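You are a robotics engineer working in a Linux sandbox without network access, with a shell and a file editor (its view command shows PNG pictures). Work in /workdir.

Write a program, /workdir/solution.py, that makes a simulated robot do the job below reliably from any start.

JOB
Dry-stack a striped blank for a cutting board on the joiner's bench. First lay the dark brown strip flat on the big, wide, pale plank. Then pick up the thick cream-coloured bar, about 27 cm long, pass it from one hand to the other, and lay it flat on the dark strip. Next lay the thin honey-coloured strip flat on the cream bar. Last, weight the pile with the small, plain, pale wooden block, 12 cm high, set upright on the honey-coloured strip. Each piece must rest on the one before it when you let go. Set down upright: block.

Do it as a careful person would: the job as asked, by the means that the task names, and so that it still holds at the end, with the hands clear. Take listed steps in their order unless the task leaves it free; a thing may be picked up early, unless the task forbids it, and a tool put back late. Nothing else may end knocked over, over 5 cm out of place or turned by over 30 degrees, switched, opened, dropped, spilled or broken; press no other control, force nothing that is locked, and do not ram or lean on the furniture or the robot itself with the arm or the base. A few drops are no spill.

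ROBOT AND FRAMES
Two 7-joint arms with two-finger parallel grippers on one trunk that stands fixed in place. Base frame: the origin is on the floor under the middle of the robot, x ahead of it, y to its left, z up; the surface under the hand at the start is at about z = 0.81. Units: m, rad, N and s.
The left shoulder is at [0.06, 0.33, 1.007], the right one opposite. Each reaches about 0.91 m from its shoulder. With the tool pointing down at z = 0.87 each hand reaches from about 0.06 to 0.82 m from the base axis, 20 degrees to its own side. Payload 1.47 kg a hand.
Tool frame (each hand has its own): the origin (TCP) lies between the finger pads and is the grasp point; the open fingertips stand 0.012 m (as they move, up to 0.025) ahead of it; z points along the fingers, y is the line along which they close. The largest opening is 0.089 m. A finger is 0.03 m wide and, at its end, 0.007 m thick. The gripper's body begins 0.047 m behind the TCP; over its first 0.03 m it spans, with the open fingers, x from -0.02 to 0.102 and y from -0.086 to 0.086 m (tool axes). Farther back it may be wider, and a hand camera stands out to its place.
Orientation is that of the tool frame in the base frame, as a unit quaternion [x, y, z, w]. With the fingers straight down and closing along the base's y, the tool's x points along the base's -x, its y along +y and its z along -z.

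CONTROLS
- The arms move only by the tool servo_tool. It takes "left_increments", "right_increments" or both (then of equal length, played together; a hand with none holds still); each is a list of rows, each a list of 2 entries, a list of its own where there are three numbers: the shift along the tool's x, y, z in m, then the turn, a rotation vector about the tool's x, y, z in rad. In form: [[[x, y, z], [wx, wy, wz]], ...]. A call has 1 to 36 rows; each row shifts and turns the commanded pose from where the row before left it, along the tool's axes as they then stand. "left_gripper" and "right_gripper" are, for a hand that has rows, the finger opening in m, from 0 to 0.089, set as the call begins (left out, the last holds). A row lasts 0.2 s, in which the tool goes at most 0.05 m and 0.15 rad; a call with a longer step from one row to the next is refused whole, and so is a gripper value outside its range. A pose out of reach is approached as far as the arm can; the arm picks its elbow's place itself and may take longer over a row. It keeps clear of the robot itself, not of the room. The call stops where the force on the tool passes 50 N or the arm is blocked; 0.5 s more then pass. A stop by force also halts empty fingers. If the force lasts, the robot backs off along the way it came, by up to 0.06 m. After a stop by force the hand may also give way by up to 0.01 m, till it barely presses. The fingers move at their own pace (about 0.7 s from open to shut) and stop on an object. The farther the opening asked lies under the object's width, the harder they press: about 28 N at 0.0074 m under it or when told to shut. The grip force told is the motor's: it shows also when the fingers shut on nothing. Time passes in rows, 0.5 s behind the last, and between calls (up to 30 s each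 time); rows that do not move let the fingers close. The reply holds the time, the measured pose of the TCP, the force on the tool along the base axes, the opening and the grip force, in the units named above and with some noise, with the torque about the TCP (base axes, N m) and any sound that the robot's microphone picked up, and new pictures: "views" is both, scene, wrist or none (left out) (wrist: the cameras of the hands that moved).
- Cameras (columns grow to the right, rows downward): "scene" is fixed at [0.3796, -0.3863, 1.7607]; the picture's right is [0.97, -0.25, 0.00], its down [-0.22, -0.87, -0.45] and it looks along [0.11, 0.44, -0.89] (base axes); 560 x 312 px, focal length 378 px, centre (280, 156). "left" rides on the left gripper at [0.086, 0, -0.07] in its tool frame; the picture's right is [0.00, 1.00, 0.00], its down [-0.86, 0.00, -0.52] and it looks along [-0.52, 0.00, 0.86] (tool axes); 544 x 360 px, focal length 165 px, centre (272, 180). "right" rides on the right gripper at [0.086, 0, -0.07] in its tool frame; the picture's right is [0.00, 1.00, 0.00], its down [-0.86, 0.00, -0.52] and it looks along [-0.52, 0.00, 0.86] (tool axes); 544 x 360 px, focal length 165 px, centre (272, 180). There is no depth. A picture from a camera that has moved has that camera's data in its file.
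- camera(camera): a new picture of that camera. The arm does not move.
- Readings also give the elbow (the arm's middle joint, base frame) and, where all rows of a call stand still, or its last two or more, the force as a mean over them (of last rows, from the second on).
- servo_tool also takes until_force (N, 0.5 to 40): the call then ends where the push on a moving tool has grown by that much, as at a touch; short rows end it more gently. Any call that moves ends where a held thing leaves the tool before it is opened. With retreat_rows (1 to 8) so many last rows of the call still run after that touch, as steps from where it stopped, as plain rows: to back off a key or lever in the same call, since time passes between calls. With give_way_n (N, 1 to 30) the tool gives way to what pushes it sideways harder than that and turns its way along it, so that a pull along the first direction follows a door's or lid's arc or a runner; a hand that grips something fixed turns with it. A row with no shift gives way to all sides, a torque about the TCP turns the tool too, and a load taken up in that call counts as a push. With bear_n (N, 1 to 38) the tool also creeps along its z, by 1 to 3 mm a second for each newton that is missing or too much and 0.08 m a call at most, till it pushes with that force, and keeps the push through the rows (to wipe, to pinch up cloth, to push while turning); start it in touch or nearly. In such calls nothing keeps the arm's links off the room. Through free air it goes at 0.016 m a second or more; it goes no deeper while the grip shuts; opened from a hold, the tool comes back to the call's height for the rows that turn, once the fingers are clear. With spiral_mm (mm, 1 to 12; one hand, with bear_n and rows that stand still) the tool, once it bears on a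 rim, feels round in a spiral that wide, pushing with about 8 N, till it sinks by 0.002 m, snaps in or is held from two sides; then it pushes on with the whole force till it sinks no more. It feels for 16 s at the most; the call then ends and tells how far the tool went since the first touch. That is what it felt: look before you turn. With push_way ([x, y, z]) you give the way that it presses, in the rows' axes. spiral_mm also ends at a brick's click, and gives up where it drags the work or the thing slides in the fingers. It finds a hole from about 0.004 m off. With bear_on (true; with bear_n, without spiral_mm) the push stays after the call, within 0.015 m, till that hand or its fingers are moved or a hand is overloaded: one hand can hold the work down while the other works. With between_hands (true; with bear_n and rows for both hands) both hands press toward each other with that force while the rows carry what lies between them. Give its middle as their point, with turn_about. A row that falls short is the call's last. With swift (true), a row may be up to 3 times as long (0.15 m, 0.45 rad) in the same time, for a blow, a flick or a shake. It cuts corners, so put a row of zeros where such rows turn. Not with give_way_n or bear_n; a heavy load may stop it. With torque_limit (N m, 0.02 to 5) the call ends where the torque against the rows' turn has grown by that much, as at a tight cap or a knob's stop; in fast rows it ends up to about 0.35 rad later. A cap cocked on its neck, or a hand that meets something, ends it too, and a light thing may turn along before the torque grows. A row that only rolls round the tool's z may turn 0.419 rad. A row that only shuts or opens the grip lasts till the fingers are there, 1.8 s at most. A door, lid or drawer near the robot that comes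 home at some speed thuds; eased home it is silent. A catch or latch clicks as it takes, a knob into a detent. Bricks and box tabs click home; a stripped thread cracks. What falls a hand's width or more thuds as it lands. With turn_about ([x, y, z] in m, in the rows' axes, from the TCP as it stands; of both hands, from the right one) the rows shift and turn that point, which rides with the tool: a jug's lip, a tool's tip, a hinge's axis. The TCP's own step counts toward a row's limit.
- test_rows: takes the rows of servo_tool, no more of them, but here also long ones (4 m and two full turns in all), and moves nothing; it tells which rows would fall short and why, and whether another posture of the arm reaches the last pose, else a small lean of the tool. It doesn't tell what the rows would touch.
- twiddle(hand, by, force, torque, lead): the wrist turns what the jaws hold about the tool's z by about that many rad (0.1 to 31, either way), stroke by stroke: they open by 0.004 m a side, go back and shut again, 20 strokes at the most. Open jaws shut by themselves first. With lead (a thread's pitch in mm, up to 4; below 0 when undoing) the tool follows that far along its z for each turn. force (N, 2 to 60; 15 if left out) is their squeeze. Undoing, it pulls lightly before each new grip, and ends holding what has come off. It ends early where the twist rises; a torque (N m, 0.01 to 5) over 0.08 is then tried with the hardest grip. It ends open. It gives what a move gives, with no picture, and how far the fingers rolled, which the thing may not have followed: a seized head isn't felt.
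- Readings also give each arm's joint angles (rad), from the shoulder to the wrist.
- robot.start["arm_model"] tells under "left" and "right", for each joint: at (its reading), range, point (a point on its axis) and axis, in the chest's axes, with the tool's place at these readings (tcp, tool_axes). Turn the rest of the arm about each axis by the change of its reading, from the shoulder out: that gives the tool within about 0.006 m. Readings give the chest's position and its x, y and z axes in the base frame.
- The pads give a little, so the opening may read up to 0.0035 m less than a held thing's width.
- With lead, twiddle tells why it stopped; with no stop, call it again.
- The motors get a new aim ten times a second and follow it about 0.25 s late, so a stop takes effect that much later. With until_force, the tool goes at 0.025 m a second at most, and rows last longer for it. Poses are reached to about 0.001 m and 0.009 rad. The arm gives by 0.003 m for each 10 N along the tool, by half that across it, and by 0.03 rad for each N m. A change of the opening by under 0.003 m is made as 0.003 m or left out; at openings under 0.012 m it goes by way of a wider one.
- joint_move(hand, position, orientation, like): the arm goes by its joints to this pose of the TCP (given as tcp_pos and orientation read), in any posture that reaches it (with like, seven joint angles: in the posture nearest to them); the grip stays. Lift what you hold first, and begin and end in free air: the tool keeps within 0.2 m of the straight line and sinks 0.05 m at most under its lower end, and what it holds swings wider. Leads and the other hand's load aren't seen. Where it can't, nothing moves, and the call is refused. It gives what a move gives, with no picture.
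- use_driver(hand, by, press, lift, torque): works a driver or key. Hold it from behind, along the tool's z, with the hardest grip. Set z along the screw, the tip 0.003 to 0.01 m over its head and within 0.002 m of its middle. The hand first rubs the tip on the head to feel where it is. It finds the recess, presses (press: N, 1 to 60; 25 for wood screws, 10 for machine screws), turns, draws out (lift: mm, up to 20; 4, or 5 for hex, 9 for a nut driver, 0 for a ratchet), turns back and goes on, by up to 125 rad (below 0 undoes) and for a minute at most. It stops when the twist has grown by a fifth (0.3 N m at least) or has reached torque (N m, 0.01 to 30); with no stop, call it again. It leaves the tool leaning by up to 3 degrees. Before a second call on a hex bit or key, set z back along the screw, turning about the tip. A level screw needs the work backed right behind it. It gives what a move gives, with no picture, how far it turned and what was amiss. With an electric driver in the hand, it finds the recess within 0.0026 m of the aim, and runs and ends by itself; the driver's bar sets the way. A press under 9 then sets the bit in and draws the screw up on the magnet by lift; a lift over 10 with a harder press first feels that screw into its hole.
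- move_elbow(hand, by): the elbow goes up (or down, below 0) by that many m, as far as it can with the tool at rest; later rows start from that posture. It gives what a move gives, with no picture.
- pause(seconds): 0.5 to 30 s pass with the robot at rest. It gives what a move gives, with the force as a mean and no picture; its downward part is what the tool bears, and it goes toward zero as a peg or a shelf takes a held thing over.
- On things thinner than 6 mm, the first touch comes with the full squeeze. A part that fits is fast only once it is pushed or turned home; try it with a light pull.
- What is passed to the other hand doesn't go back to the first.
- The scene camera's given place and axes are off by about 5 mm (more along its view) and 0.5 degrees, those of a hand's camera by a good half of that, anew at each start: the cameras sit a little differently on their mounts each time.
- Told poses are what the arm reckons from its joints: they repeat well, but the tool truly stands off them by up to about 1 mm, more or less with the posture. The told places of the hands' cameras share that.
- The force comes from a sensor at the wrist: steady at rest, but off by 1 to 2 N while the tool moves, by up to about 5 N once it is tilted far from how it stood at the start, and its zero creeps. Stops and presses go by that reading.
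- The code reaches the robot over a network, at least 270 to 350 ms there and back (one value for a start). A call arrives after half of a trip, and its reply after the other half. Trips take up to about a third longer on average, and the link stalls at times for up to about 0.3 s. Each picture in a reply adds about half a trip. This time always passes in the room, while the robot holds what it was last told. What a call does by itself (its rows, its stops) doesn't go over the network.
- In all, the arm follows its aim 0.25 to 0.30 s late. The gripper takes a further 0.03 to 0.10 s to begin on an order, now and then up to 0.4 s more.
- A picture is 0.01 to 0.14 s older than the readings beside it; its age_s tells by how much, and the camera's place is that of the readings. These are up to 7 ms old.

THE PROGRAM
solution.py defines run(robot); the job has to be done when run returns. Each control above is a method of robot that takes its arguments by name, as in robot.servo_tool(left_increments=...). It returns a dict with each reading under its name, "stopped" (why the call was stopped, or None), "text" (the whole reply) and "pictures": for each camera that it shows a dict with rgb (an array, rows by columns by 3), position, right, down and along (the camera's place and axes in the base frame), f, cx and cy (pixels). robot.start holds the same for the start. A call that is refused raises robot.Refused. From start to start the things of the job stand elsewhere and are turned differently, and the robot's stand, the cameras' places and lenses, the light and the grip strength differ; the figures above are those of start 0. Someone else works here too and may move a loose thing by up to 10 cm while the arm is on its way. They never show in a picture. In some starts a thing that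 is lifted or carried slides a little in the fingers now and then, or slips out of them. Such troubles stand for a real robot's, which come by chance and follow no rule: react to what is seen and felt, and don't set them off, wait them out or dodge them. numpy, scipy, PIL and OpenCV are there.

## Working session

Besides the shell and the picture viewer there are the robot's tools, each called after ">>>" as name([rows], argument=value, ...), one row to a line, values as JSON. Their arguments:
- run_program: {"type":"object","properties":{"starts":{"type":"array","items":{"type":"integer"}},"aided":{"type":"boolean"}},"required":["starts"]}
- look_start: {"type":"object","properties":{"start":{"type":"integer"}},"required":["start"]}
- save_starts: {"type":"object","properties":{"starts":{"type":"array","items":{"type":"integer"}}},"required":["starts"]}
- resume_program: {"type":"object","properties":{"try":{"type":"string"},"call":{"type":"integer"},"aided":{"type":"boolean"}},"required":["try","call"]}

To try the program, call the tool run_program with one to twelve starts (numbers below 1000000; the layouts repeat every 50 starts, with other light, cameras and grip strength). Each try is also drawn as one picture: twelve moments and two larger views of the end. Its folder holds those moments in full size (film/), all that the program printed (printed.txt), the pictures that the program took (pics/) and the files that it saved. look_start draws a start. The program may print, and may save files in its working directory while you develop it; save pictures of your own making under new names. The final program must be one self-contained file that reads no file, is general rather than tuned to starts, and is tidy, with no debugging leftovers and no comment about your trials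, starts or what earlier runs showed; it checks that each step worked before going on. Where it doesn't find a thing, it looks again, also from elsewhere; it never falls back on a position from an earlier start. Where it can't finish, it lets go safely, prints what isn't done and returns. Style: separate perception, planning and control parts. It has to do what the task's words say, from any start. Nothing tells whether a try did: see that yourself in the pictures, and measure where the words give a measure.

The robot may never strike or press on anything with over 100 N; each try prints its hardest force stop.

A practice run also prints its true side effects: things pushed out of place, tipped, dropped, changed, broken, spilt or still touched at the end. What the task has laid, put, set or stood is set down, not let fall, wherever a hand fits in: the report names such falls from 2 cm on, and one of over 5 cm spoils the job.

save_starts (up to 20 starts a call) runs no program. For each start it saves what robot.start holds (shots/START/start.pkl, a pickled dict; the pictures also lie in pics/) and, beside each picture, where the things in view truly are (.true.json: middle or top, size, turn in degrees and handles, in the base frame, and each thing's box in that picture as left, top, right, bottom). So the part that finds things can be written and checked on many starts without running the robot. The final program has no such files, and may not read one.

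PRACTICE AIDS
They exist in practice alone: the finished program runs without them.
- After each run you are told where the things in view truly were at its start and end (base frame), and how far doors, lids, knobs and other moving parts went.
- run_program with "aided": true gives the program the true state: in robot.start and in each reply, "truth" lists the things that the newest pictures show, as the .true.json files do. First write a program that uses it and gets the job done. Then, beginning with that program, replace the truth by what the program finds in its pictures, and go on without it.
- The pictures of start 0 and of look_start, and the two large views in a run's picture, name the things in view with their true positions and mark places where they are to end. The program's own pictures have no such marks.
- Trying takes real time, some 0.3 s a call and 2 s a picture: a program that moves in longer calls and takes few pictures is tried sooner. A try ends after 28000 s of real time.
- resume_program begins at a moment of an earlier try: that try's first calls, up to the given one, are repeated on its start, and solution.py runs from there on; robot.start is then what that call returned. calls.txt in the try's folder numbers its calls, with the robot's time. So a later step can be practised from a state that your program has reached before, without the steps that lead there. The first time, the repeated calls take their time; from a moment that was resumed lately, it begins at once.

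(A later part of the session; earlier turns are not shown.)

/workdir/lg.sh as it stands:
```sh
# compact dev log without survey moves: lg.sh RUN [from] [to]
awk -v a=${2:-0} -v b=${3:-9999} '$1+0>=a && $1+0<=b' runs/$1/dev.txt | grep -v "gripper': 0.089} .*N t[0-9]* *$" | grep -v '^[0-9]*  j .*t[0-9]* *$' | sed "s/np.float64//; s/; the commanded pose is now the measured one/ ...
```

```bash
cd /workdir && cat src/30_planning.py
```

```text
# ======================================================================================
# Planning. Many ways to make a move are rehearsed on a model of the arm; the cheapest is taken.
# A cost near 1 means "close to something"; beyond HOPELESS a move is not made.
# ======================================================================================

HOPELESS = 25.0
FREE_TRAVEL = 0.7           # about what a journey costs with nothing in its way
LIFT = 0.026
CAMERA_GAZE = unit(np.array([-0.52, 0.0, 0.86]))
SLACKS = (0.008, 0.013, 0.021, 0.034)       # by how much the fingers may be wider open than a piece is wide
HOVER = 0.018               # a piece waits this far over its place for a last look

SCOUTING = [(0.47, 0.07)]                                               # first routes draw back to an x, and rise
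SEARCHING = list(product((np.inf, 0.52, 0.44), (0.0, 0.03, 0.07, 0.13)))
WAYPOINT_SPREAD = np.array([0.04, 0.04, 0.02, 0.15, 0.08, 0.08, 0.08])  # position, share of the turn made, extra tilt


class Room:
    """What one arm has to keep clear of."""

    def __init__(self, front, clutter, boxes, robot_spheres):
        self.clutter, self.boxes, self.robot_spheres = clutter, list(boxes), np.float32(robot_spheres)
        self.rack, self.wall = front + RACK_SETBACK, front + BENCH_DEPTH

    def without(self, piece):
        room = copy(self)
        room.boxes = [box for box in self.boxes if box.piece is not piece]
        return room

    def robot_distance(self, points):
        centres, radii = self.robot_spheres[:, :3], self.robot_spheres[:, 3]
        powers = (centres ** 2).sum(axis=1) - (radii + 0.04) ** 2 - np.float32(2 * points.reshape(-1, 3)) @ centres.T
        nearest = powers.argmin(axis=1).reshape(points.shape[:-1])
        return np.linalg.norm(points - centres[nearest], axis=-1) - radii[nearest]

    def crowding(self, spheres, margin):
        """Cost of each set of spheres. A sphere wants room by its size, and `margin` at the least."""
        points, radii = spheres[..., :3], spheres[..., 3]
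        x, z = points[..., 0], points[..., 2]
        solid = z - BENCH_Z
        for box in self.boxes:
            low = z - radii < box.top + 0.03
            solid[low] = np.minimum(solid[low], box.distance(points[low]))
        rack = np.hypot(np.maximum(self.rack - x, 0.0), np.maximum(RACK_Z - z, 0.0))
        clutter = np.minimum(self.clutter.distance(points), self.wall - x)
        *tight, near = ((1 - (distance - radii) / wanted).max(axis=-1, initial=0.0) for distance, wanted in (
            (solid, np.clip(0.6 * radii, margin, 0.03)), (rack, 0.015), (self.robot_distance(points), 0.02),
            (clutter, 0.03)))
        return sum(2 * share ** 2 + 30 * np.maximum(share - 1, 0.0) for share in tight) + 1.5 * near ** 4


def straight_paths(starts, goals, steps=4):
    shares = np.linspace(0.0, 1.0, steps + 1)
    turns = turn_vector(transposed(starts[:, :3, :3]) @ goals[:, :3, :3])
    return pose_of(starts[:, None, :3, 3] + shares[:, None] * (goals - starts)[:, None, :3, 3],
                   starts[:, None, :3, :3] @ turn(shares[:, None] * turns[:, None]))


def plain_routes(starts, goals, limit, rise):
    """Six waypoints each: rise, draw back, cross over while turning, reach out, come down."""
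    routes = np.zeros((len(goals), 6, 7))
    routes[:, :3, :3], routes[:, 3:, :3], routes[:, 3:, 3] = starts[:, None, :3, 3], goals[:, None, :3, 3], 1.0
    routes[:, 1:5, 2] = np.maximum(routes[:, 1:5, 2], routes[..., 2].min(axis=1, keepdims=True) + rise)
    routes[:, 2:4, 0] = np.minimum(routes[:, 2:4, 0], limit)
    return routes


def varied(routes, count, rng):
    """Variants of each route, with a run of its inner waypoints moved at random."""
    shape = (len(routes), count, 1)
    first, last = np.sort(rng.integers(1, 5, (2, *shape)), axis=0)
    moved = (np.arange(6) >= first) & (np.arange(6) <= last)
    moves = rng.normal(size=(*shape, 7)) * (rng.random((*shape, 7)) < 0.4) * 3.0 ** rng.uniform(-1, 1, (*shape, 1))
    return routes[:, None] + moved[..., None] * moves * WAYPOINT_SPREAD


def route_paths(starts, goals, axes, long_way, routes, spacing):
    """Evenly spaced poses along routes. The tool turns about one of its own axes while that axis swings over."""
    starts, goals = starts[:, :3, :3], goals[:, :3, :3]
    swing = swing_between((starts @ axes[..., None])[..., 0], (goals @ axes[..., None])[..., 0])
    twist = np.sum(turn_vector(transposed(starts) @ turn(-swing) @ goals) * axes, axis=-1)
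    twist = (twist - long_way * 2 * np.pi * np.sign(twist))[:, None] * axes
    legs = np.diff(routes, axis=1)
    turning = np.linalg.norm(np.hstack([swing, twist]), axis=1, keepdims=True) * np.abs(legs[..., 3])
    efforts = np.linalg.norm(legs[..., :3], axis=2) + 0.12 * (turning + np.linalg.norm(legs[..., 4:], axis=2)) + 1e-9
    marks = np.cumsum(efforts, axis=1)
    reached = np.linspace(0.0, marks[:, -1], int(np.median(marks[:, -1]) / spacing) + 4, axis=1)
    points = routes[:, :1] + np.clip(1 + (reached[..., None] - marks[:, None]) / efforts[:, None], 0.0, 1.0) @ legs
    share = points[..., 3:4]
    return pose_of(points[..., :3], turn(points[..., 4:]) @ turn(share * swing[:, None]) @ starts[:, None]
                   @ turn(share * twist[:, None]))


class Rehearsal:
    """Many imagined copies of one arm, each making its own moves and summing their cost."""

    def __init__(self, arm, joints, poses, costs):
        self.arm, self.joints, self.poses, self.costs = arm, np.array(joints), np.array(poses), np.array(costs, float)

    def take(self, index):
        return Rehearsal(self.arm, self.joints[index], self.poses[index], self.costs[index])

    def along(self, paths, room, bulk, margin, bounds=HOPELESS):
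        """Follow the paths; `bulk` has for each copy the spheres of hand and load in the tool frame.

        A copy gives up when its cost passes its bound, and pays for the steps that it leaves out.
        """
        worst = np.zeros(len(paths))
        for step in range(1, paths.shape[1]):
            live = self.costs + worst < bounds
            self.costs[~live] += 1.0
            if not live.any():
                continue
            poses = paths[live, step]
            joints, miss = self.arm.follow(self.joints[live], poses)
            crowding = 0.0 if room is None else room.crowding(
                np.hstack([placed_spheres(poses, bulk[live]), self.arm.spheres(joints)]), margin)
            way = (np.linalg.norm(poses[:, :3, 3] - paths[live, step - 1, :3, 3], axis=1)
                   + 0.06 * np.abs(joints - self.joints[live]).sum(axis=1))
            self.costs[live] += way * (0.5 + 3 * crowding)
            worst[live] = np.maximum(worst[live], 0.5 * crowding + self.arm.strain(joints, miss))
            self.joints[live] = joints
        self.costs, self.poses = self.costs + worst, paths[:, -1]

    def straight(self, goals, room, bulk, margin=0.003):
        self.along(straight_paths(self.poses, goals), room, bulk, margin)

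    def travel(self, goals, room, bulk, rounds, axes=UP, ways=(0, 1)):
        """Go to the goals, turning the short or the long way round, by routes that are bettered round by round.

        With no rounds the way is only scouted: it tests the arm's joints, but not the room. Gives the paths.
        """
        before, rng = self.take(slice(None)), np.random.default_rng(0)
        active, axes = np.arange(len(goals)), np.broadcast_to(axes, (len(goals), 3))
        routes = np.stack([plain_routes(self.poses, goals, *kind) for kind in (SEARCHING if rounds else SCOUTING)], 1)
        ways = np.broadcast_to(ways, (len(goals), np.shape(ways)[-1]))
        routes, ways = np.repeat(routes, ways.shape[1], axis=1), np.tile(ways, routes.shape[1])
        self.costs, self.poses = np.full(len(goals), np.inf), goals
        paths, best_routes, best_ways = [None] * len(goals), routes[:, 0].copy(), ways[:, 0].copy()
        for _ in range(rounds + 1):
            index = np.repeat(active, routes.shape[1])
            trials, routes, ways = before.take(index), routes.reshape(-1, 6, 7), ways.ravel()
            tried = route_paths(trials.poses, goals[index], axes[index], ways, routes, 0.025 if rounds else 0.06)
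            trials.along(tried, room if rounds else None, bulk[index], 0.02, np.minimum(self.costs[index], HOPELESS))
            winners = trials.costs.reshape(len(active), -1).argmin(axis=1) + np.searchsorted(index, active)
            for k, best in zip(active, winners):
                if trials.costs[best] <= self.costs[k]:
                    self.costs[k], self.joints[k] = trials.costs[best], trials.joints[best]
                    paths[k], best_routes[k], best_ways[k] = tried[best], routes[best], ways[best]
            active = np.flatnonzero(before.costs + FREE_TRAVEL < min(self.costs.min(), HOPELESS))
            if not len(active):
                break
            variants = 96 // len(active) + 1
            routes, ways = varied(best_routes[active], variants, rng), np.repeat(best_ways[active], variants)
        return paths


@dataclass(frozen=True, eq=False)
class Grasp:
    """A way to take a piece."""
    pose: np.ndarray            # of the tool, in the piece's frame
    width: float
    opening: float              # of the fingers as they come
    stand_off: float            # the hand comes and goes by a point this far back along its fingers
    cost: float


@dataclass(frozen=True, eq=False)
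class Spot:
    """Where a piece is to end, and a pose beside and over that from which its support shows."""
    target: np.ndarray
    beside: np.ndarray
    cost: float


def grasp_options(box):
    """Grasps across each narrow level side, anywhere along the piece, at any lean, with the camera either way."""
    up = np.eye(3)[box.vertical] * np.sign(box.axes[2, box.vertical])
    tall = box.half[box.vertical] > 0.04
    for closing in (0, 1):
        width = 2 * box.half[closing]
        if closing == box.vertical or width > WIDE_OPEN - 0.015:
            continue
        across = np.eye(3)[closing]
        along = np.cross(across, up)
        length, height = np.abs(along) @ box.half, box.half[box.vertical]
        offsets = [offset for offset in (0.0, 0.02, 0.035, 0.05, 0.065, 0.085, 0.1) if offset < length - 0.018]
        leans = np.radians([0, 15, 30, 42, 54, 66, 78] if tall else [0, 12, 24, 34, 44, 52])
        for offset, lean, facing, stand_off, slack in product(
                {*offsets, *-np.array(offsets)}, {*leans, *-leans}, (1, -1), (0.12, 0.06), SLACKS):
            fingers = np.sin(lean) * along - np.cos(lean) * up
            lowest = 0.0025 - height + fingertip_depth(width) * np.cos(lean) + 0.015 * abs(np.sin(lean))
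            position = offset * along + max(lowest, height - 0.033) * up
            if tall:
                position -= fingers * max(0.0, np.abs(fingers) @ box.half + fingers @ position - 0.032)
            rotation = np.column_stack([np.cross(facing * across, fingers), facing * across, fingers])
            opening = min(width + slack, WIDE_OPEN)
            gaze = np.arccos(-up @ rotation @ CAMERA_GAZE)
            cost = (offset / 0.06) ** 2 + 0.35 * lean ** 2 + 0.006 / (opening - width) + 2 * max(gaze - 0.85, 0.0) ** 2
            yield Grasp(pose_of(position, rotation), width, opening, stand_off, cost + 0.05 / stand_off - 0.4)


def spots_on(support, box, shift=0.0):
    """The ways to set a piece on the middle of a support, or `shift` along it. Only the block may stand across."""
    axes = support.level_axes
    centre = (support.centre + shift * axes[:, 0]) * (1, 1, 0) + (support.top + box.half[2]) * UP
    spots = []
    for quarters, end_up, side in product(range(0, 4, 1 if box.piece is BLOCK else 2), (1, -1), (1, -1)):
        target = pose_of(centre, yaw_turn(quarters * np.pi / 2) @ axes * (1, end_up, end_up))
        if target[:3, 2] @ box.axes[:, 2] > -0.5:
            spots.append(Spot(target, shifted(target, side * 0.08 * axes[:, 1] + 0.03 * UP), 0.6 * (quarters % 2)))
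    return spots


def intrusion(grasp, spot, hand):
    """Cost of a hand that offers a piece at this spot reaching into the other hand's half of it."""
    spheres = placed_spheres(grasp.pose, hand_spheres(grasp.opening))
    towards_other = -SIDE[hand] * np.sign(spot.target[1, 0])
    return 300 * max(0.0, (towards_other * spheres[:, 0] + spheres[:, 3]).max() + 0.012)


def rehearse_put(rehearsal, room, piece, grasps, spots, offer, rounds):
    """Carry the pieces beside their spots and, unless they are to be offered, set them down. Gives the paths."""
    poses = np.array([grasp.pose for grasp in grasps])
    rim = np.pad(Box(piece, np.eye(4)).edge_points(0.035)[0], ((0, 0), (0, 1)))
    loaded = np.hstack([[hand_spheres(grasp.width) for grasp in grasps], placed_spheres(inverse(poses), rim)])
    empty = np.array([hand_spheres(grasp.opening) for grasp in grasps])
    paths = rehearsal.travel(np.array([spot.beside for spot in spots]) @ poses, room, loaded, rounds, poses[:, 2, :3])
    if not offer:
        targets = np.array([spot.target for spot in spots]) @ poses
        rehearsal.straight(shifted(targets, HOVER * UP), room, loaded, margin=0.008)
        rehearsal.straight(targets, room, empty)
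    rehearsal.straight(backed(rehearsal.poses, [[grasp.stand_off] for grasp in grasps]), room, empty)
    return paths


@dataclass(frozen=True, eq=False)
class Plan:
    """A rehearsed move: its cost, its first path, and the grasp that it was rehearsed with."""
    cost: float
    path: np.ndarray = None
    grasp: Grasp = None


def plan_travel(start, room, goals):
    """The way of an empty hand to one of the goals; the earlier ones are preferred."""
    rehearsal = start.take([0] * len(goals))
    rehearsal.costs += np.arange(len(goals))
    paths = rehearsal.travel(np.array(goals), room, np.array([hand_spheres(WIDE_OPEN)] * len(goals)), rounds=8)
    return Plan(rehearsal.costs.min(), paths[rehearsal.costs.argmin()])


def plan_put(start, hand, room, piece, grasp, spots, offer=False):
    def rehearse(chosen, rounds):
        rehearsal = start.take([0] * len(chosen))
        rehearsal.costs += [spots[k].cost + offer * intrusion(grasp, spots[k], hand) for k in chosen]
        paths = rehearse_put(rehearsal, room, piece, [grasp] * len(chosen), [spots[k] for k in chosen], offer, rounds)
        return rehearsal.costs, paths

    costs, paths = rehearse(np.argsort(rehearse(range(len(spots)), 0)[0])[:4], 12)
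    return Plan(costs.min(), paths[costs.argmin()], grasp)


def plan_pick(start, hand, room, later_room, box, spots, tried, offer=False, lift=LIFT, to_beat=HOPELESS):
    """The best grasp for taking a piece to one of the spots, and the path to where the hand looks at it.

    Grasps are sifted thrice: by the hand's room alone, by scouting with the arm, and by a full rehearsal.
    Those like the tool poses in `tried` count as worse.
    """
    def at_a_glance(poses, room):
        wrists = np.linalg.norm(backed(poses, 0.247)[:, :3, 3] - start.arm.shoulder, axis=1)
        return room.crowding(placed_spheres(poses, bulk), 0.003) + 100 * ((wrists > 0.715) | (wrists < 0.15))

    def rehearse(chosen, rounds):
        which, where, long_way = np.unravel_index(chosen, guesses.shape)
        rehearsal = start.take([0] * len(chosen))
        rehearsal.costs += costs[which, where]
        paths = rehearsal.travel(stand_offs[which], room, bulk[which], rounds, ways=long_way[:, None])
        rehearsal.straight(holds[which], room, bulk[which])
        rehearsal.straight(shifted(rehearsal.poses, lift * UP), later_room, bulk[which])
        rehearse_put(rehearsal, later_room, box.piece, [grasps[k] for k in which], [spots[k] for k in where],
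                     offer, rounds)
        return [Plan(*parts) for parts in zip(rehearsal.costs, paths, [grasps[k] for k in which])]

    grasps = list(grasp_options(box))
    poses = np.array([grasp.pose for grasp in grasps])
    bulk = np.array([hand_spheres(grasp.opening) for grasp in grasps])
    holds = box.pose @ poses
    stand_offs = backed(holds, [[grasp.stand_off] for grasp in grasps])
    costs = np.array([[grasp.cost + spot.cost + (offer and intrusion(grasp, spot, hand)) for spot in spots]
                      for grasp in grasps])
    for pose in tried:
        costs += 2 * np.exp(-np.linalg.norm((holds - pose) * (4, 4, 4, 30), axis=(1, 2)))[:, None]
    guesses = costs + (at_a_glance(holds, room) + at_a_glance(stand_offs, room))[:, None] + np.column_stack(
        [at_a_glance((spot.beside if offer else spot.target) @ poses, later_room) for spot in spots])
    by_opening = guesses.reshape(-1, len(SLACKS), len(spots))
    by_opening[by_opening > by_opening.min(axis=1, keepdims=True)] = np.inf
    guesses = np.dstack([guesses, guesses])                 # turning the short way round, and the long way

    scouted = np.full(guesses.size, np.inf)
    for batch in np.array_split(np.argsort(guesses, axis=None, kind="stable"), guesses.size // 200 + 1):
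        if guesses.flat[batch[0]] > min(to_beat, scouted.min() + 1.0):
            break
        scouted[batch] = [plan.cost for plan in rehearse(batch, 0)]
    best = Plan(to_beat)
    for batch in np.argsort(scouted)[:24].reshape(-1, 4):
        if scouted[batch[0]] > best.cost - 0.6:
            break
        best = min([best, *rehearse(batch, 8)], key=lambda plan: plan.cost)
    return best
```

```bash
cd /workdir && cat src/40_control.py src/50_job.py
```

```text
# ======================================================================================
# Control. Paths become rows for the servo; touches, grips and pictures are single calls.
# ======================================================================================

FREE_PACE, CARRY_PACE, CLOSE_PACE = 0.035, 0.025, 0.012     # metres a row; a row may turn four times that in radians
TOUCH_FORCE = 5.0
STILL = [[0.0, 0.0, 0.0], [0.0, 0.0, 0.0]]


def eased(path, pace):
    """Cut a path into calls, each a stack of poses, one for a row, that starts and ends slowly."""
    shifts = np.diff(path[:, :3, 3], axis=0)
    turns = turn_vector(transposed(path[:-1, :3, :3]) @ path[1:, :3, :3])
    efforts = np.maximum(np.linalg.norm(shifts, axis=1), np.linalg.norm(turns, axis=1) / 4) / pace + 1e-9
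    marks = np.append(0.0, np.cumsum(efforts))
    calls = int(np.ceil(marks[-1] / 34))
    rows = int(np.ceil(marks[-1] / calls)) + 2
    speeds = np.minimum(3, np.minimum(np.arange(1, rows + 1), np.arange(rows, 0, -1)))
    for call in range(calls):
        reached = (call + np.cumsum(speeds) / speeds.sum()) * marks[-1] / calls
        k = np.minimum(np.searchsorted(marks, reached) - 1, len(efforts) - 1)
        shares = ((reached - marks[k]) / efforts[k])[:, None]
        yield pose_of(path[k, :3, 3] + shares * shifts[k], path[k, :3, :3] @ turn(shares * turns[k]))


class Body:
    """The robot: its latest readings, and the moves that the job is made of."""

    def __init__(self, robot):
        self.robot, self.readings = robot, robot.start
        self.arms = {hand: Arm(hand, robot.start) for hand in HANDS}

    def pose(self, hand):
        return pose_of(self.readings[f"{hand}_tcp_pos"],
                       Rotation.from_quat(self.readings[f"{hand}_orientation"]).as_matrix())

    def joints(self, hand):
        return np.array(self.readings[f"{hand}_joint angles"])

    def opening(self, hand):
        return float(np.clip(self.readings[f"{hand}_opening"], 0.0, WIDE_OPEN))

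    def spheres(self, hand):
        return np.concatenate([self.arms[hand].spheres(self.joints(hand)),
                               placed_spheres(self.pose(hand), hand_spheres(self.opening(hand)))])

    def picture(self, hand):
        return self.robot.camera(camera=hand)["pictures"][hand]

    def follow(self, hand, path, pace, **options):
        """Move along a path; any stop or shortfall is trouble."""
        for poses in eased(path, pace):
            stopped = self._servo(hand, poses, **options)
            if stopped:
                raise Trouble(f"the {hand} hand was stopped: {stopped}")
            if np.linalg.norm(self.pose(hand)[:3, 3] - poses[-1, :3, 3]) > 0.006:
                raise Trouble(f"the {hand} hand fell short of its goal")

    def go(self, hand, goal, pace, **options):
        self.follow(hand, np.array([self.pose(hand), goal]), pace, **options)

    def unwind(self, hand, goal):
        """Go by the joints to a pose in free air, in a posture like that of the start, if the robot can."""
        with suppress(self.robot.Refused):
            self.readings = self.robot.joint_move(
                hand=hand, position=goal[:3, 3].tolist(), like=list(self.robot.start[f"{hand}_joint angles"]),
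                orientation=Rotation.from_matrix(goal[:3, :3]).as_quat().tolist())

    def feel_towards(self, hand, goal, pace):
        """Move straight towards a goal till something is touched. Tells whether something was."""
        return any(self._servo(hand, poses, until_force=TOUCH_FORCE)
                   for poses in eased(np.array([self.pose(hand), goal]), pace))

    def set_fingers(self, hand, opening):
        self._call(**{f"{hand}_increments": [STILL], f"{hand}_gripper": float(np.clip(opening, 0.0, WIDE_OPEN))})

    def holds(self, hand, width):
        return -0.005 < self.opening(hand) - width < 0.003

    def _servo(self, hand, poses, **options):
        before = np.concatenate([self.pose(hand)[None], poses[:-1]])
        steps = inverse(before) @ poses
        rows = np.stack([steps[:, :3, 3], turn_vector(steps[:, :3, :3])], axis=1)
        return self._call(**{f"{hand}_increments": rows.tolist()}, **options)

    def _call(self, **arguments):
        try:
            self.readings = self.robot.servo_tool(**arguments)
        except self.robot.Refused as refusal:
            raise Trouble(f"a move was refused: {refusal}") from refusal
        return self.readings["stopped"]


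# ======================================================================================
# The job. Each step starts and ends with both hands parked and is checked in fresh pictures.
# ======================================================================================

MAX_SETBACKS = 15
SQUEEZE = 0.015             # the fingers are asked to shut this far under a piece's width
LAST_LOOK = 0.055           # the hand looks once more from this far before its grasp
TALLEST_CLUTTER = 0.14      # assumed everywhere until the bench has been surveyed

# Poses of the left hand as position, then heading, lean and spin; the right hand's are their mirror images.
SURVEY = [((0.40, 0.27, 1.10), (0, 0, 15)), ((0.47, 0.26, 1.09), (0, 0, 15)), ((0.45, 0.19, 1.07), (0, 0, 15)),
          ((0.50, 0.20, 1.04), (-15, 45, 180)), ((0.55, 0.19, 1.01), (-15, 45, 180)),
          ((0.54, 0.12, 1.01), (-15, 45, 180))]
PARK = {"left": ((0.36, 0.56, 1.10), (0, 0, 60)), "right": ((0.36, 0.38, 1.10), (0, 0, 50))}


def station(hand, position, angles):
    side = SIDE[hand]
    return pose_of(np.multiply(position, (1, side, 1)), tool_rotation(*np.multiply(angles, (side, 1, side))))


def rests_on(box, support):
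    """Whether a piece stands as it should, well within the top of its support."""
    off = np.abs((box.centre - support.centre) @ support.axes)[:2]
    overhang = np.abs((box.corners - support.centre) @ support.axes[:, 1]).max() - support.half[1]
    leeway = (0.2, 0.05) if support.piece is PLANK else (0.05, 0.012)
    return box.tilt < 0.05 and abs(box.bottom - support.top) < 0.004 and (off < leeway).all() and overhang < 0.03


class Job:
    def __init__(self, robot):
        self.body = Body(robot)
        self.cameras = {hand: Camera() for hand in HANDS}
        self.front = NEAREST_BENCH_FRONT
        self.clutter = Clutter(BENCH_Z + TALLEST_CLUTTER)
        self.boxes = {}                 # where each piece that is not in a hand is believed to be
        self.held = {}                  # for a hand that holds a piece, that piece and the grasp
        self.laid = [PLANK]
        self.tried = []                 # tool poses of the grasps tried for the piece whose turn it is
        self.receiver = None            # the hand to which the bar has been passed

    # ---- looking

    def look(self, *hands):
        return [View(self.cameras[hand], self.body.picture(hand), self.body.pose(hand), self.body.opening(hand),
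                     self.body.spheres(OTHER[hand])) for hand in hands]

    def in_hand(self, hand):
        piece, grasp = self.held[hand]
        return Box(piece, self.body.pose(hand) @ inverse(grasp.pose))

    def others(self, piece):
        boxes = [*self.boxes.values(), *(self.in_hand(hand) for hand in self.held)]
        return [box for box in boxes if box.piece is not piece]

    def survey(self):
        views = []
        for hand in HANDS:
            for position, angles in SURVEY:
                plan = plan_travel(self.rehearsal(hand), self.room(hand), [station(hand, position, angles)])
                if plan.cost < 8.0:
                    self.body.follow(hand, plan.path, FREE_PACE, **{f"{hand}_gripper": WIDE_OPEN})
                    views += self.look(hand)
            self.park(hand)
        return views

    def take_stock(self):
        """Survey the bench and learn anew where everything is."""
        views = self.survey()
        if not self.boxes:
            found = find_pieces(views, list(self.cameras.values()))
            self.front, self.clutter = bench_front(views, found), Clutter.seen_in(views, found)
            self.boxes = {box.piece: box for box in found}
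            return
        while len(self.laid) > 1 and not self.pile_stands(views):
            self.laid.pop()
        for piece in (PLANK, *PILE[:len(self.laid) - 1:-1]):
            if not self.sight(piece, views):
                box, evidence = find_fallen(piece, views, self.others(piece))
                if not evidence.convincing:
                    raise Trouble(f"the {piece.name} was not found")
                self.boxes[piece] = box

    def sight(self, piece, views, find=relocate):
        """Update a resting piece from pictures. Tells whether they showed it."""
        box, evidence = find(self.boxes[piece], views, self.others(piece))
        if evidence.convincing:
            self.boxes[piece] = box
        return evidence.convincing

    def pile_stands(self, views, find=relocate):
        """Update the pile, which goes with the plank, and tell whether its top piece rests as it should."""
        before = self.boxes[PLANK]
        if self.sight(PLANK, views, find) and gap_between(before, self.boxes[PLANK]) > 0.015:
            push = self.boxes[PLANK].pose @ inverse(before.pose)
            self.boxes.update({piece: Box(piece, push @ self.boxes[piece].pose) for piece in self.laid[1:]})
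        if len(self.laid) == 1:
            return True
        below, top = self.laid[-2:]
        return self.sight(top, views, find) and rests_on(self.boxes[top], self.boxes[below])

    def check_grip(self, hand, views):
        """Make sure that the hand still has its piece, and learn how that lies in the fingers."""
        piece, grasp = self.held[hand]
        if not self.body.holds(hand, grasp.width):
            raise Trouble(f"the {piece.name} left the {hand} hand")
        tool = self.body.pose(hand)
        box, evidence = gripped(self.in_hand(hand), tool, views, self.others(piece))
        if evidence.convincing:
            self.held[hand] = piece, replace(grasp, pose=inverse(box.pose) @ tool)

    # ---- planning

    def rehearsal(self, hand):
        return Rehearsal(self.body.arms[hand], [self.body.joints(hand)], [self.body.pose(hand)], [0.0])

    def room(self, hand, other_arm=True):
        columns = [sphere for arm in self.body.arms.values() for sphere in arm.column]
        boxes = [*self.boxes.values(), *(self.in_hand(holder) for holder in self.held if holder != hand)]
        return Room(self.front, self.clutter, boxes, [*columns, *(self.body.spheres(OTHER[hand]) if other_arm else [])])

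    def spots(self, box):
        support = self.boxes[self.laid[-1]]
        shift = 0.0
        if support.piece is PLANK:
            shift = -np.sign(support.axes[1, 0]) * np.clip(support.centre[1] - 0.18, 0.0, 0.12)
        return spots_on(support, box, shift)

    # ---- moving

    def park(self, hand):
        """Draw the hand out to its side, turned as is easiest, and there bring the arm into its home posture."""
        home, axes = station(hand, *PARK[hand]), self.body.pose(hand)[:3, :3]
        hanging = turn(swing_between(axes[:, 2], -UP)) @ axes
        goals = [home, pose_of(home[:3, 3], hanging), pose_of(home[:3, 3], axes)]
        plan = plan_travel(self.rehearsal(hand), self.room(hand), goals)
        if plan.cost >= HOPELESS:
            raise Trouble(f"the {hand} hand has no clear way out")
        self.body.follow(hand, plan.path, FREE_PACE, **{f"{hand}_gripper": WIDE_OPEN})
        self.body.unwind(hand, home)

    def close_in(self, hand, grasp, box, track):
        """Come down the fingers' way onto a grasp, with a last look on the way, and shut the fingers."""
        stand_off = self.body.pose(hand)
        self.body.set_fingers(hand, grasp.opening)
        try:
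            self.body.go(hand, backed(box.pose @ grasp.pose, LAST_LOOK), CLOSE_PACE)
            box = track(self.look(hand))
            self.body.go(hand, backed(box.pose @ grasp.pose, LAST_LOOK - 0.005), CLOSE_PACE)
            if self.body.feel_towards(hand, box.pose @ grasp.pose, 0.004):
                raise Trouble(f"the {hand} hand touched something on its way to the {box.piece.name}")
            self.body.set_fingers(hand, grasp.width - SQUEEZE)
            if not self.body.holds(hand, grasp.width):
                self.body.set_fingers(hand, grasp.opening)
                raise Trouble(f"the {hand} hand missed the {box.piece.name}")
        except Trouble:
            self.body.go(hand, stand_off, CLOSE_PACE)
            raise
        self.held[hand] = box.piece, replace(grasp, pose=inverse(box.pose) @ self.body.pose(hand))

    def release(self, hand):
        _, grasp = self.held.pop(hand)
        self.body.set_fingers(hand, grasp.opening)
        self.body.go(hand, backed(self.body.pose(hand), grasp.stand_off), CLOSE_PACE)

    def pick(self, piece, hands, offer=False):
        """Take a piece with whichever of the hands does it best, and lift it. Gives that hand."""
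        def track(views):
            box = nudged(self.boxes[piece], views, self.others(piece))
            if not weigh(box, views, self.others(piece)).convincing:
                raise Trouble(f"the {piece.name} is no longer under the hand")
            return box

        planned = self.boxes[piece]
        hand, plan = None, Plan(HOPELESS)
        for option in sorted(hands, key=lambda name: -SIDE[name] * planned.centre[1]):
            room = self.room(option)
            rival = plan_pick(self.rehearsal(option), option, room, room.without(piece), planned, self.spots(planned),
                              self.tried, offer, to_beat=plan.cost)
            if rival.grasp:
                hand, plan = option, rival
        if hand is None:
            raise Trouble(f"there is no clear way to take the {piece.name}")
        self.tried.append(planned.pose @ plan.grasp.pose)
        self.body.follow(hand, plan.path, FREE_PACE)
        box, evidence = relocate(planned, self.look(hand), self.others(piece))
        if not evidence.convincing or gap_between(box, planned) > 0.015:
            raise Trouble(f"the {piece.name} is not where it was")
        self.boxes[piece] = box
        self.close_in(hand, plan.grasp, box, track)
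        del self.boxes[piece]
        self.body.go(hand, shifted(self.body.pose(hand), LIFT * UP), CLOSE_PACE / 2)
        self.check_grip(hand, self.look(hand))
        return hand

    def carry(self, hand, offer=False):
        """Bring the held piece beside its place on the pile."""
        piece, grasp = self.held[hand]
        plan = plan_put(self.rehearsal(hand), hand, self.room(hand), piece, grasp, self.spots(self.in_hand(hand)), offer)
        if plan.cost >= HOPELESS:
            raise Trouble(f"there is no clear way to carry the {piece.name}")
        self.body.follow(hand, plan.path, CARRY_PACE)

    def pass_over(self, giver):
        """Let the other hand take the piece in the air, then take the first hand away."""
        taker, (piece, _) = OTHER[giver], self.held[giver]

        def track(views):
            self.check_grip(giver, views + self.look(giver))
            return self.in_hand(giver)

        box = track(self.look(taker))
        for _ in range(3):
            planned = box
            plan = plan_pick(self.rehearsal(taker), taker, self.room(taker), self.room(taker, False).without(piece),
                             planned, self.spots(planned), self.tried, lift=0.0)
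            if not plan.grasp:
                raise Trouble(f"the {taker} hand has no clear way to the {piece.name}")
            self.tried.append(planned.pose @ plan.grasp.pose)
            self.body.follow(taker, plan.path, FREE_PACE)
            box = track(self.look(taker))
            if gap_between(box, planned) < 0.015:
                self.close_in(taker, plan.grasp, box, track)
                self.receiver = taker
                self.release(giver)
                self.park(giver)
                return taker
        raise Trouble(f"the {piece.name} does not keep still")

    def put(self, hand):
        """Set the held piece down on the pile, by sight and then by touch."""
        piece = self.held[hand][0]

        def aim():
            grasp, now = self.held[hand][1], self.in_hand(hand)
            spot = max(self.spots(now), key=lambda spot: np.trace(spot.target[:3, :3].T @ now.axes))
            return spot.target @ grasp.pose

        for _ in range(3):
            self.carry(hand)
            expected = aim()
            views = self.look(*HANDS)
            self.check_grip(hand, views)
            if not self.pile_stands(views, glimpse):
                raise Trouble("the pile is not as it was")
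            if np.linalg.norm((aim() - expected)[:3, 3]) > 0.02:
                continue
            self.body.go(hand, shifted(aim(), HOVER * UP), CLOSE_PACE)
            self.check_grip(hand, self.look(hand))
            self.body.go(hand, shifted(aim(), 0.012 * UP), CLOSE_PACE / 2)
            if not self.body.feel_towards(hand, shifted(aim(), -0.012 * UP), 0.0012):
                raise Trouble(f"the {piece.name} met no support")
            self.boxes[piece] = settled(self.in_hand(hand), self.others(piece))
            self.release(hand)
            return
        raise Trouble("the pile does not keep still")

    def lay(self, piece):
        if piece is BAR and self.receiver is None:
            giver = self.pick(piece, HANDS, offer=True)
            self.carry(giver, offer=True)
            hand = self.pass_over(giver)
        else:
            hand = self.pick(piece, [self.receiver] if piece is BAR else HANDS)
        self.put(hand)
        self.laid.append(piece)
        views = self.look(hand)
        self.park(hand)
        if not self.pile_stands(views + self.look(*HANDS)):
            raise Trouble(f"the {piece.name} does not rest as it should")
        self.tried.clear()

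    def let_go(self):
        """Whatever went wrong: set down what is still held, and park."""
        for hand, (piece, grasp) in list(self.held.items()):
            still_held = self.body.holds(hand, grasp.width)
            if still_held:
                depth = self.in_hand(hand).bottom - BENCH_Z + 0.005
                self.body.feel_towards(hand, shifted(self.body.pose(hand), -depth * UP), 0.003)
            self.boxes[piece] = settled(self.in_hand(hand), self.others(piece))
            if still_held:
                self.release(hand)
            self.held.pop(hand, None)
        for hand in HANDS:
            self.park(hand)

    def run(self):
        for _ in range(MAX_SETBACKS):
            try:
                self.take_stock()
                while len(self.laid) < len(PILE):
                    self.lay(PILE[len(self.laid)])
                    print(f"The {self.laid[-1].name} is laid.")
                return
            except Trouble as trouble:
                print(f"Setback: {trouble}.")
            try:
                self.let_go()
            except Trouble as trouble:
                print(f"Setback while letting go: {trouble}.")
        print("Not done:", ", ".join(piece.name for piece in PILE[len(self.laid):]) or "the last check")


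def run(robot):
    Job(robot).run()
```

```bash
cd /workdir && cat dev_tail.py st.py devlib.py; ls runs
```

```text
# ---- development logging (not part of the final program)
import pickle as _pk, time as _time, traceback as _tb
_NAMES={'maple plank':PLANK,'walnut strip':WALNUT,'maple offcut':BAR,'oak strip':OAK,'beech block':BLOCK}
class _Log:
    def __init__(s,robot):
        s.r=robot;s.start=robot.start;s.Refused=robot.Refused;s.L=[('start',{},robot.start)];s.truth={};s.f=open('dev.txt','w');s.note(robot.start)
    def note(s,r):
        for t in r.get('truth') or []:
            if t['name'] in _NAMES:
                p=_NAMES[t['name']];o=s.truth.get(p);s.truth[p]=t
                if o and np.linalg.norm(np.subtract(o['centre'],t['centre']))>.004 and p not in [q for q,_ in _job.held.values()] and p not in _job.laid[-1:]:
                    s.say('TRUTH',p.name,o['centre'],o['yaw'],'->',t['centre'],t['yaw'],t.get('tilt'))
    def say(s,*a): print(len(s.L)-1,*a,file=s.f,flush=True)
    def __getattr__(s,name):
        def call(**k):
            r=getattr(s.r,name)(**k);s.L.append((name,k,r));s.note(r)
            if name=='servo_tool':
                h='left' if 'left_increments' in k else 'right'
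                s.say(' .',h[0],len(k[h+'_increments']),{a:b for a,b in k.items() if 'incr' not in a} or '',np.round(r[h+'_tcp_pos'],3),'F',np.round(r[h+'_contact_force'],1),'op %.4f %.0fN'%(r[h+'_opening'],r[h+'_grasp_force']),'t%.0f'%r['time_s'],r['stopped'] or '',r.get('sound') or '')
            if name=='pause': s.say(' p',*[np.round(r[h+k],2) for h in HANDS for k in('_contact_force','_ft_torque') if r[h+'_opening']<.0885 or r[h+'_tcp_pos'][2]<1.05])
            if name=='joint_move': s.say(' j',k['hand'][0],np.round(r[k['hand']+'_joint angles'],2),'t%.0f'%r['time_s'],r['stopped'] or '')
            return r
        return call
    def err(s,b):
        t=s.truth.get(b.piece)
        if not t: return str(np.round(b.centre,3))
        a=np.degrees(np.arctan2(b.axes[1,0],b.axes[0,0]))-t['yaw']-(90 if b.piece is BLOCK else 0)
        return 'err(%.1f %.1f %.1f | %.1f) tilt %.1f/%s'%(*((b.centre-t['centre'])*1e3),(a+90)%180-90,np.degrees(b.tilt),t.get('tilt'))
_SN=[]
def _snap(name):
    old=globals()[name]
    def new(*a,**k):
        j=_job;_SN.append(dict(i=len(_log.L)-1,fn=name,boxes={p.name:b.pose for p,b in j.boxes.items()},held={h:(p.name,dict(g.__dict__)) for h,(p,g) in j.held.items()},laid=[p.name for p in j.laid],front=j.front,H=np.float32(j.clutter.heights)));return old(*a,**k)
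    globals()[name]=new
_snap('plan_pick');_snap('plan_put')
def _describe(g,box):
    f=(box.pose@g.pose);lean=np.degrees(np.arccos(min(1,-f[2,2])))
    return 'w%.0f+%.0f off%+.0f lean%.0f cam%s'%(g.width*1e3,(g.opening-g.width)*1e3,g.pose[0,3]*1e3,lean,'T' if f[2,0]>.01 else 'U' if f[2,0]<-.01 else '-')
def _wrap(name,report,owner=None):
    old=getattr(owner,name) if owner else globals()[name]
    def new(*a,**k):
        t=_time.process_time();r=old(*a,**k);text=report(r,*a,**k)
        if text: _log.say(name,text,'[%.1fs]'%(_time.process_time()-t))
        return r
    setattr(owner,name,new) if owner else globals().__setitem__(name,new)
_ev=lambda e:'e%.2f t%.2f s%.2f =%.2f'%(e.edges,e.tint,e.seen,e.score)
_wrap('find_pieces',lambda r,v,c:'; '.join(_log.err(b)+' '+_ev(weigh(b,v,[o for o in r if o is not b])) for b in r))
_wrap('relocate',lambda r,b,v,o,*a,**k:'%s %dv moved %.1f %s %s'%(b.piece.name,len(v),gap_between(b,r[0])*1e3,_log.err(r[0]),_ev(r[1])))
Job.sight.__defaults__=Job.pile_stands.__defaults__=(relocate,)
_wrap('nudged',lambda r,b,v,o:'%s moved %.1f %s %s'%(b.piece.name,gap_between(b,r)*1e3,_log.err(r),_ev(weigh(r,v,o))))
_wrap('bench_front',lambda r,*a:'%.3f'%r)
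_wrap('find_fallen',lambda r,p,v,o:'%s %s %s'%(p.name,_log.err(r[0]),_ev(r[1])))
_wrap('plan_pick',lambda r,s,h,ro,la,b,*a,**k:'%s %s %.1f %s'%(b.piece.name,h,r.cost,r.grasp and _describe(r.grasp,b)))
_wrap('plan_put',lambda r,*a,**k:'%.1f'%r.cost)
_wrap('plan_travel',lambda r,*a,**k:r.cost>1.5 and '%.1f'%r.cost)
_wrap('check_grip',lambda r,j,h,v:v and '%s %s %s'%(h,_log.err(j.in_hand(h)),_ev(weigh(j.in_hand(h),v,j.others(j.held[h][0])))),Job)
MAX_SETBACKS=6
def run(robot):
    global _log,_job,print
    _log=_Log(robot);_job=Job(_log);_p=print
    print=lambda *a,**k:_p(*a,**k) if k else (_p(*a),_log.say('##',*a))
    try: _job.run()
    except Exception: _log.say(_tb.format_exc());raise
    finally:
        _log.say('cpu %.0f'%_time.process_time())
        for _,_,r in _log.L:
            for p in r.get('pictures',{}).values(): p['rgb']=cv2.imencode('.png',np.ascontiguousarray(p['rgb']))[1]
        _pk.dump(_SN,open('snap.pkl','wb'))
        _pk.dump(_log.L,open('log.pkl','wb'))
"""A Job restored from a snapshot of a run."""
from why import *
import why
P={p.name:p for p in S.PILE}
def restore(run,i,last=False):
    L=pickle.load(open(f'runs/{run}/log.pkl','rb'));sn=[s for s in pickle.load(open(f'runs/{run}/snap.pkl','rb')) if s['i']==i][0]
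    class R: start=L[0][2]
    j=S.Job(R());j.body.readings=[r for n,k,r in L[:i+1] if n!='camera'][-1]
    j.boxes={P[n]:S.Box(P[n],x) for n,x in sn['boxes'].items()};j.held={h:(P[n],S.Grasp(**g)) for h,(n,g) in sn['held'].items()}
    j.laid=[P[n] for n in sn['laid']];j.front=sn['front'];j.clutter=S.Clutter(sn['H']);return j
import glob,pickle,importlib,types,sys,numpy as np,cv2
from scipy.spatial.transform import Rotation
def load():
    m=types.ModuleType('S');sys.modules['S']=m
    src=''.join(open(f).read() for f in sorted(glob.glob('/workdir/src/*.py')))
    open('/workdir/all_src.py','w').write(src)
    exec(compile(src,'/workdir/all_src.py','exec'),m.__dict__);return m
S=load()
NAMES={'maple plank':S.PLANK,'walnut strip':S.WALNUT,'maple offcut':S.BAR,'oak strip':S.OAK,'beech block':S.BLOCK}
def true_boxes(things):
    o={}
    for t in things:
        if t['name'] in NAMES:
            p=NAMES[t['name']];o[p]=S.Box(p,S.pose_of(t['centre'],S.yaw_turn(np.radians(t['yaw']+(90 if p is S.BLOCK else 0)))))
    return o
def tool(r,h): return S.pose_of(r[h+'_tcp_pos'],Rotation.from_quat(r[h+'_orientation']).as_matrix())
def views_of(L,start=True):
    st=L[0][1];arms={h:S.Arm(h,st) for h in S.HANDS};cams={h:S.Camera() for h in S.HANDS};V=[]
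    for tag,r in L[0 if start else 1:]:
        for h in S.HANDS:
            if h in r.get('pictures',{}):
                o=S.OTHER[h]
                sp=np.concatenate([arms[o].spheres(np.array(r[o+'_joint angles'])),S.placed_spheres(tool(r,o),S.hand_spheres(r[o+'_opening']))])
                v=S.View(cams[h],r['pictures'][h],tool(r,h),r[h+'_opening'],sp);v.rgb=r['pictures'][h]['rgb'];v.hand=h;V.append(v)
    return V,cams
def draw(v,boxes,k=1.0,mask=True,others=True):
    im=cv2.resize(v.rgb[:,:,::-1].copy(),None,fx=k,fy=k,interpolation=cv2.INTER_CUBIC)
    if mask:
        c,_=cv2.findContours(cv2.resize((v.clear>.5).astype(np.uint8),im.shape[1::-1]),cv2.RETR_LIST,cv2.CHAIN_APPROX_SIMPLE);cv2.drawContours(im,c,-1,(255,100,0),1)
    for b in boxes:
        o=S.Outline.of(b,v,[x for x in boxes if x is not b and x.piece is not b.piece])
        for u in v.project(S.transform(b.pose,o.local))[0]: cv2.circle(im,tuple(np.round(((u+.5)*k-.5)*16).astype(int)),12,(0,255,0),-1,cv2.LINE_AA,4)
    return im
def err(b,t):
    a=np.degrees(np.arctan2(b.axes[1,0],b.axes[0,0])-np.arctan2(t.axes[1,0],t.axes[0,0]));a=(a+90)%180-90
    return '(%5.1f %5.1f %4.1f)'%(*((b.centre-t.centre)[:2]*1e3),a)

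def fitted(n,pat='runs/005_start%d'):
    L=pickle.load(open(pat%n+'/log.pkl','rb'));V,cams=views_of(L,False)
    P,M,W=pickle.load(open(pat%n+'/fit.pkl','rb'))
    for c,m,w in zip(cams.values(),M,W): c.mount=m;c.white=w
    return L,V,[S.Box(p,x) for p,x in zip(S.PILE,P)]
def draw_map(Hm,things,k=4):
    im=cv2.applyColorMap(np.uint8(np.clip((Hm-S.BENCH_Z)/0.2*255,0,255)),cv2.COLORMAP_JET)*(Hm>0)[...,None].astype(np.uint8)
    im=cv2.resize(im,None,fx=k,fy=k,interpolation=cv2.INTER_NEAREST)
    for t in things:
        if 'size' not in t or t['centre'][2]>1.1 or t['centre'][2]<0.8: continue
        c=np.array([[a*t['size'][0]/2,b*t['size'][1]/2,0] for a,b in ((-1,-1),(-1,1),(1,1),(1,-1))])@S.yaw_turn(np.radians(t['yaw'])).T+t['centre']
        cv2.polylines(im,[np.int32((c-S.Clutter.CORNER)[:,[1,0]]/0.01*k)],True,(255,255,255),1)
    return np.ascontiguousarray(im[::-1,::-1])
def load_log(run):
    L=pickle.load(open(f'runs/{run}/log.pkl','rb'))
    for _,_,r in L:
        for p in r.get('pictures',{}).values():
            if p['rgb'].ndim<3: p['rgb']=cv2.imdecode(p['rgb'],1)
    return L
def log_views(L):
    """index -> View, plus cameras; each view has .truth (boxes) and .state"""
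    st=L[0][2];arms={h:S.Arm(h,st) for h in S.HANDS};cams={h:S.Camera() for h in S.HANDS};V={};r=st
    for i,(name,k,rep) in enumerate(L):
        if name!='camera': r=rep
        if name=='camera':
            h=k['camera'];o=S.OTHER[h]
            V[i]=(lambda h=h,o=o,r=r,rep=rep:_mk(cams,arms,h,o,r,rep))
    return V,cams
def _mk(cams,arms,h,o,r,rep):
    sp=np.concatenate([arms[o].spheres(np.array(r[o+'_joint angles'])),S.placed_spheres(tool(r,o),S.hand_spheres(r[o+'_opening']))])
    v=S.View(cams[h],rep['pictures'][h],tool(r,h),min(r[h+'_opening'],.089),sp);v.rgb=rep['pictures'][h]['rgb'];v.hand=h;v.state=r;v.things=rep.get('truth') or [];v.truth=true_boxes(v.things);return v
003_start2
004_start35
005_start0
005_start10
005_start15
005_start2
005_start21
005_start25
005_start27
005_start28
005_start30
005_start38
005_start5
005_start7
006_start0
006_start16
007_start6
008_start14
008_start22
008_start3
008_start9
009_start14
009_start3
009_start9
010_start14
011_start10
011_start14
011_start25
011_start26
011_start30
011_start38
```

```bash
cd /workdir && sh lg.sh 011_start26 | head -90
```

```text
28 find_pieces err(0.6 -0.9 0.0 | 0.1) e0.64 t0.96 s1.00 =0.64; err(0.7 -0.9 0.0 | 0.1) tilt 0.0/0 e0.56 t0.83 s1.00 =0.56; err(1.1 -0.5 0.0 | -0.2) tilt 0.0/0 e0.58 t0.94 s1.00 =0.58; err(0
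28 bench_front 0.339 [0.2s]
28 plan_pick dark strip right 1.3 w50+13 off+0 lean0 cam- [4.5s]
28 plan_pick dark strip left 1.3 None [3.0s]
29 . r 19 [ 0.481 -0.179 0.956] F [-0.2 -0.4 0. ] op 0.0888 0N t93 
30 relocate dark strip 1v moved 2.1 err(-1.3 -0.5 0.0 | 0.3) e0.53 t0.77 s1.00 =0.53 [0.7s]
31 . r 1 {g: 0.063} [ 0.481 -0.179 0.956] F [-0.1 -0.4 0.1] op 0.0628 0N t96 
32 . r 8 [ 0.479 -0.179 0.89 ] F [ 0. -0.3 0.2] op 0.0628 0N t98 
33 nudged dark strip moved 0.2 err(-1.4 -0.6 0.0 | 0.3) e0.60 t0.55 s0.84 =0.51 [0.0s]
34 . r 3 [ 0.478 -0.179 0.885] F [ 0.1 -0.3 0.1] op 0.0628 0N t100 
35 . r 15 {'until_force': 5.0} [ 0.478 -0.178 0.834] F [-0.1 -0.3 0.1] op 0.0628 0N t104 
36 . r 1 {g: 0.035} [ 0.478 -0.179 0.835] F [ 0.2 -0.4 0.3] op 0.0501 22N t105 
37 . r 7 [ 0.478 -0.179 0.86 ] F [-0.1 -0.4 -1.2] op 0.0501 22N t107 
38 check_grip right err(-1.4 -0.7 -0.9 | 0.3) tilt 0.5/0 e0.47 t0.37 s0.38 =0.28 [0.0s]
38 plan_put 0.5 [0.6s]
39 . r 19 [ 0.464 -0.125 0.891] F [ 0. -0.1 0.6] op 0.0348 0N t110 stopped in row 5 (right hand): the held thing left the tool 
39 ## Setback: the right hand was stopped: stopped in row 5 (right hand): the held thing left the tool.
71 relocate plank 12v moved 0.4 err(0.9 -0.7 0.0 | 0.1) e0.67 t0.95 s0.88 =0.67 [4.7s]
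71 relocate block 12v moved 0.4 err(0.8 -0.3 0.0 | 0.8) e0.52 t0.94 s1.00 =0.52 [1.8s]
71 relocate honey strip 12v moved 0.5 err(0.5 -0.6 0.0 | 0.5) e0.49 t0.93 s1.00 =0.49 [2.0s]
71 relocate cream bar 12v moved 0.1 err(1.2 -0.5 0.0 | -0.2) e0.60 t0.94 s1.00 =0.60 [2.1s]
71 relocate dark strip 12v moved 21.8 err(0.7 23.7 20.0 | 1.5) e0.22 t0.66 s1.00 =0.22 [2.1s]
71 plan_pick dark strip right 1.2 w50+34 off+0 lean12 camU [4.8s]
71 plan_pick dark strip left 1.2 None [3.0s]
72 . r 10 [ 0.455 -0.152 0.975] F [-0.3 -0.2 -0.1] op 0.0888 0N t193 
73 relocate dark strip 1v moved 114.0 err(-109.1 -8.4 20.0 | -0.1) e0.36 t0.84 s0.57 =0.36 [0.7s]
73 ## Setback: the dark strip is not where it was.
105 relocate plank 12v moved 0.3 err(0.9 -0.9 0.0 | 0.1) e0.69 t0.96 s0.94 =0.69 [4.7s]
105 relocate block 12v moved 0.1 err(0.8 -0.3 0.0 | 0.8) e0.52 t0.96 s1.00 =0.52 [1.8s]
105 relocate honey strip 12v moved 0.3 err(0.8 -0.5 0.0 | 0.5) e0.49 t0.93 s1.00 =0.49 [2.1s]
105 relocate cream bar 12v moved 0.1 err(1.1 -0.5 0.0 | -0.3) e0.59 t0.96 s1.00 =0.59 [2.2s]
105 relocate dark strip 12v moved 0.8 err(0.7 23.3 20.0 | 1.2) e0.23 t0.67 s1.00 =0.23 [2.3s]
105 plan_pick dark strip right 1.4 w50+34 off+0 lean12 camT [5.3s]
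105 plan_pick dark strip left 1.4 None [3.5s]
106 . r 18 [ 0.456 -0.152 0.974] F [-0.2 -0.1 -0.1] op 0.0888 0N t280 
107 relocate dark strip 1v moved 33.0 err(-21.6 -1.3 20.0 | 0.1) e0.33 t0.83 s1.00 =0.33 [0.5s]
107 ## Setback: the dark strip is not where it was.
139 relocate plank 12v moved 0.1 err(0.8 -1.0 0.0 | 0.1) e0.68 t0.95 s0.94 =0.68 [3.4s]
139 relocate block 12v moved 0.1 err(0.7 -0.3 0.0 | 0.8) e0.52 t0.95 s1.00 =0.52 [1.2s]
139 relocate honey strip 12v moved 0.2 err(0.7 -0.5 0.0 | 0.5) e0.49 t0.93 s1.00 =0.49 [1.2s]
139 relocate cream bar 12v moved 0.0 err(1.1 -0.5 0.0 | -0.3) e0.59 t0.96 s1.00 =0.59 [1.4s]
139 relocate dark strip 12v moved 0.3 err(0.8 23.0 20.0 | 1.2) e0.23 t0.67 s1.00 =0.22 [1.4s]
139 plan_pick dark strip right 1.5 w50+34 off-20 lean24 camU [2.9s]
139 plan_pick dark strip left 1.5 None [2.0s]
140 . r 18 [ 0.509 -0.148 0.97 ] F [-0.7 0.3 -0.4] op 0.0888 0N t358 
141 relocate dark strip 1v moved 22.4 err(7.2 1.6 20.0 | 0.0) e0.39 t0.76 s0.78 =0.39 [0.6s]
141 ## Setback: the dark strip is not where it was.
173 relocate plank 12v moved 0.1 err(0.8 -1.1 0.0 | 0.1) e0.68 t0.94 s0.94 =0.68 [5.0s]
173 relocate block 12v moved 0.1 err(0.6 -0.3 0.0 | 0.8) e0.52 t0.94 s1.00 =0.52 [2.2s]
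173 relocate honey strip 12v moved 0.1 err(0.5 -0.6 0.0 | 0.5) e0.49 t0.92 s1.00 =0.49 [2.4s]
173 relocate cream bar 12v moved 0.1 err(1.1 -0.5 0.0 | -0.3) e0.59 t0.95 s1.00 =0.59 [2.5s]
173 relocate dark strip 12v moved 0.2 err(0.7 23.1 20.0 | 1.1) e0.22 t0.67 s1.00 =0.22 [2.4s]
173 plan_pick dark strip right 1.8 w50+34 off-20 lean0 cam- [4.7s]
173 plan_pick dark strip left 1.8 None [3.4s]
174 . r 10 [ 0.46 -0.152 0.974] F [-0.2 0.1 -0.1] op 0.0888 0N t444 
175 relocate dark strip 1v moved 32.0 err(-21.3 0.0 20.0 | 1.8) e0.36 t0.76 s0.86 =0.36 [0.8s]
175 ## Setback: the dark strip is not where it was.
207 relocate plank 12v moved 0.1 err(0.9 -1.1 0.0 | 0.1) e0.69 t0.95 s0.94 =0.69 [4.5s]
207 relocate block 12v moved 0.2 err(0.7 -0.5 0.0 | 0.7) e0.52 t0.96 s1.00 =0.52 [1.9s]
207 relocate honey strip 12v moved 0.2 err(0.7 -0.6 0.0 | 0.5) e0.49 t0.93 s1.00 =0.49 [2.2s]
207 relocate cream bar 12v moved 0.1 err(1.1 -0.6 0.0 | -0.3) e0.60 t0.96 s1.00 =0.60 [2.2s]
207 relocate dark strip 12v moved 0.2 err(0.9 23.0 20.0 | 1.2) e0.23 t0.67 s1.00 =0.22 [2.3s]
207 plan_pick dark strip right 2.0 w50+34 off+20 lean12 camU [5.5s]
207 plan_pick dark strip left 2.0 None [2.9s]
208 . r 18 [ 0.524 -0.146 0.973] F [ 0.4 -0.1 -0.2] op 0.0888 0N t530 
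209 relocate dark strip 1v moved 22.1 err(-0.3 1.0 20.0 | 0.0) e0.32 t0.75 s1.00 =0.32 [0.7s]
209 ## Setback: the dark strip is not where it was.
213 ## Not done: dark strip, cream bar, honey strip, block
213 cpu 194
```

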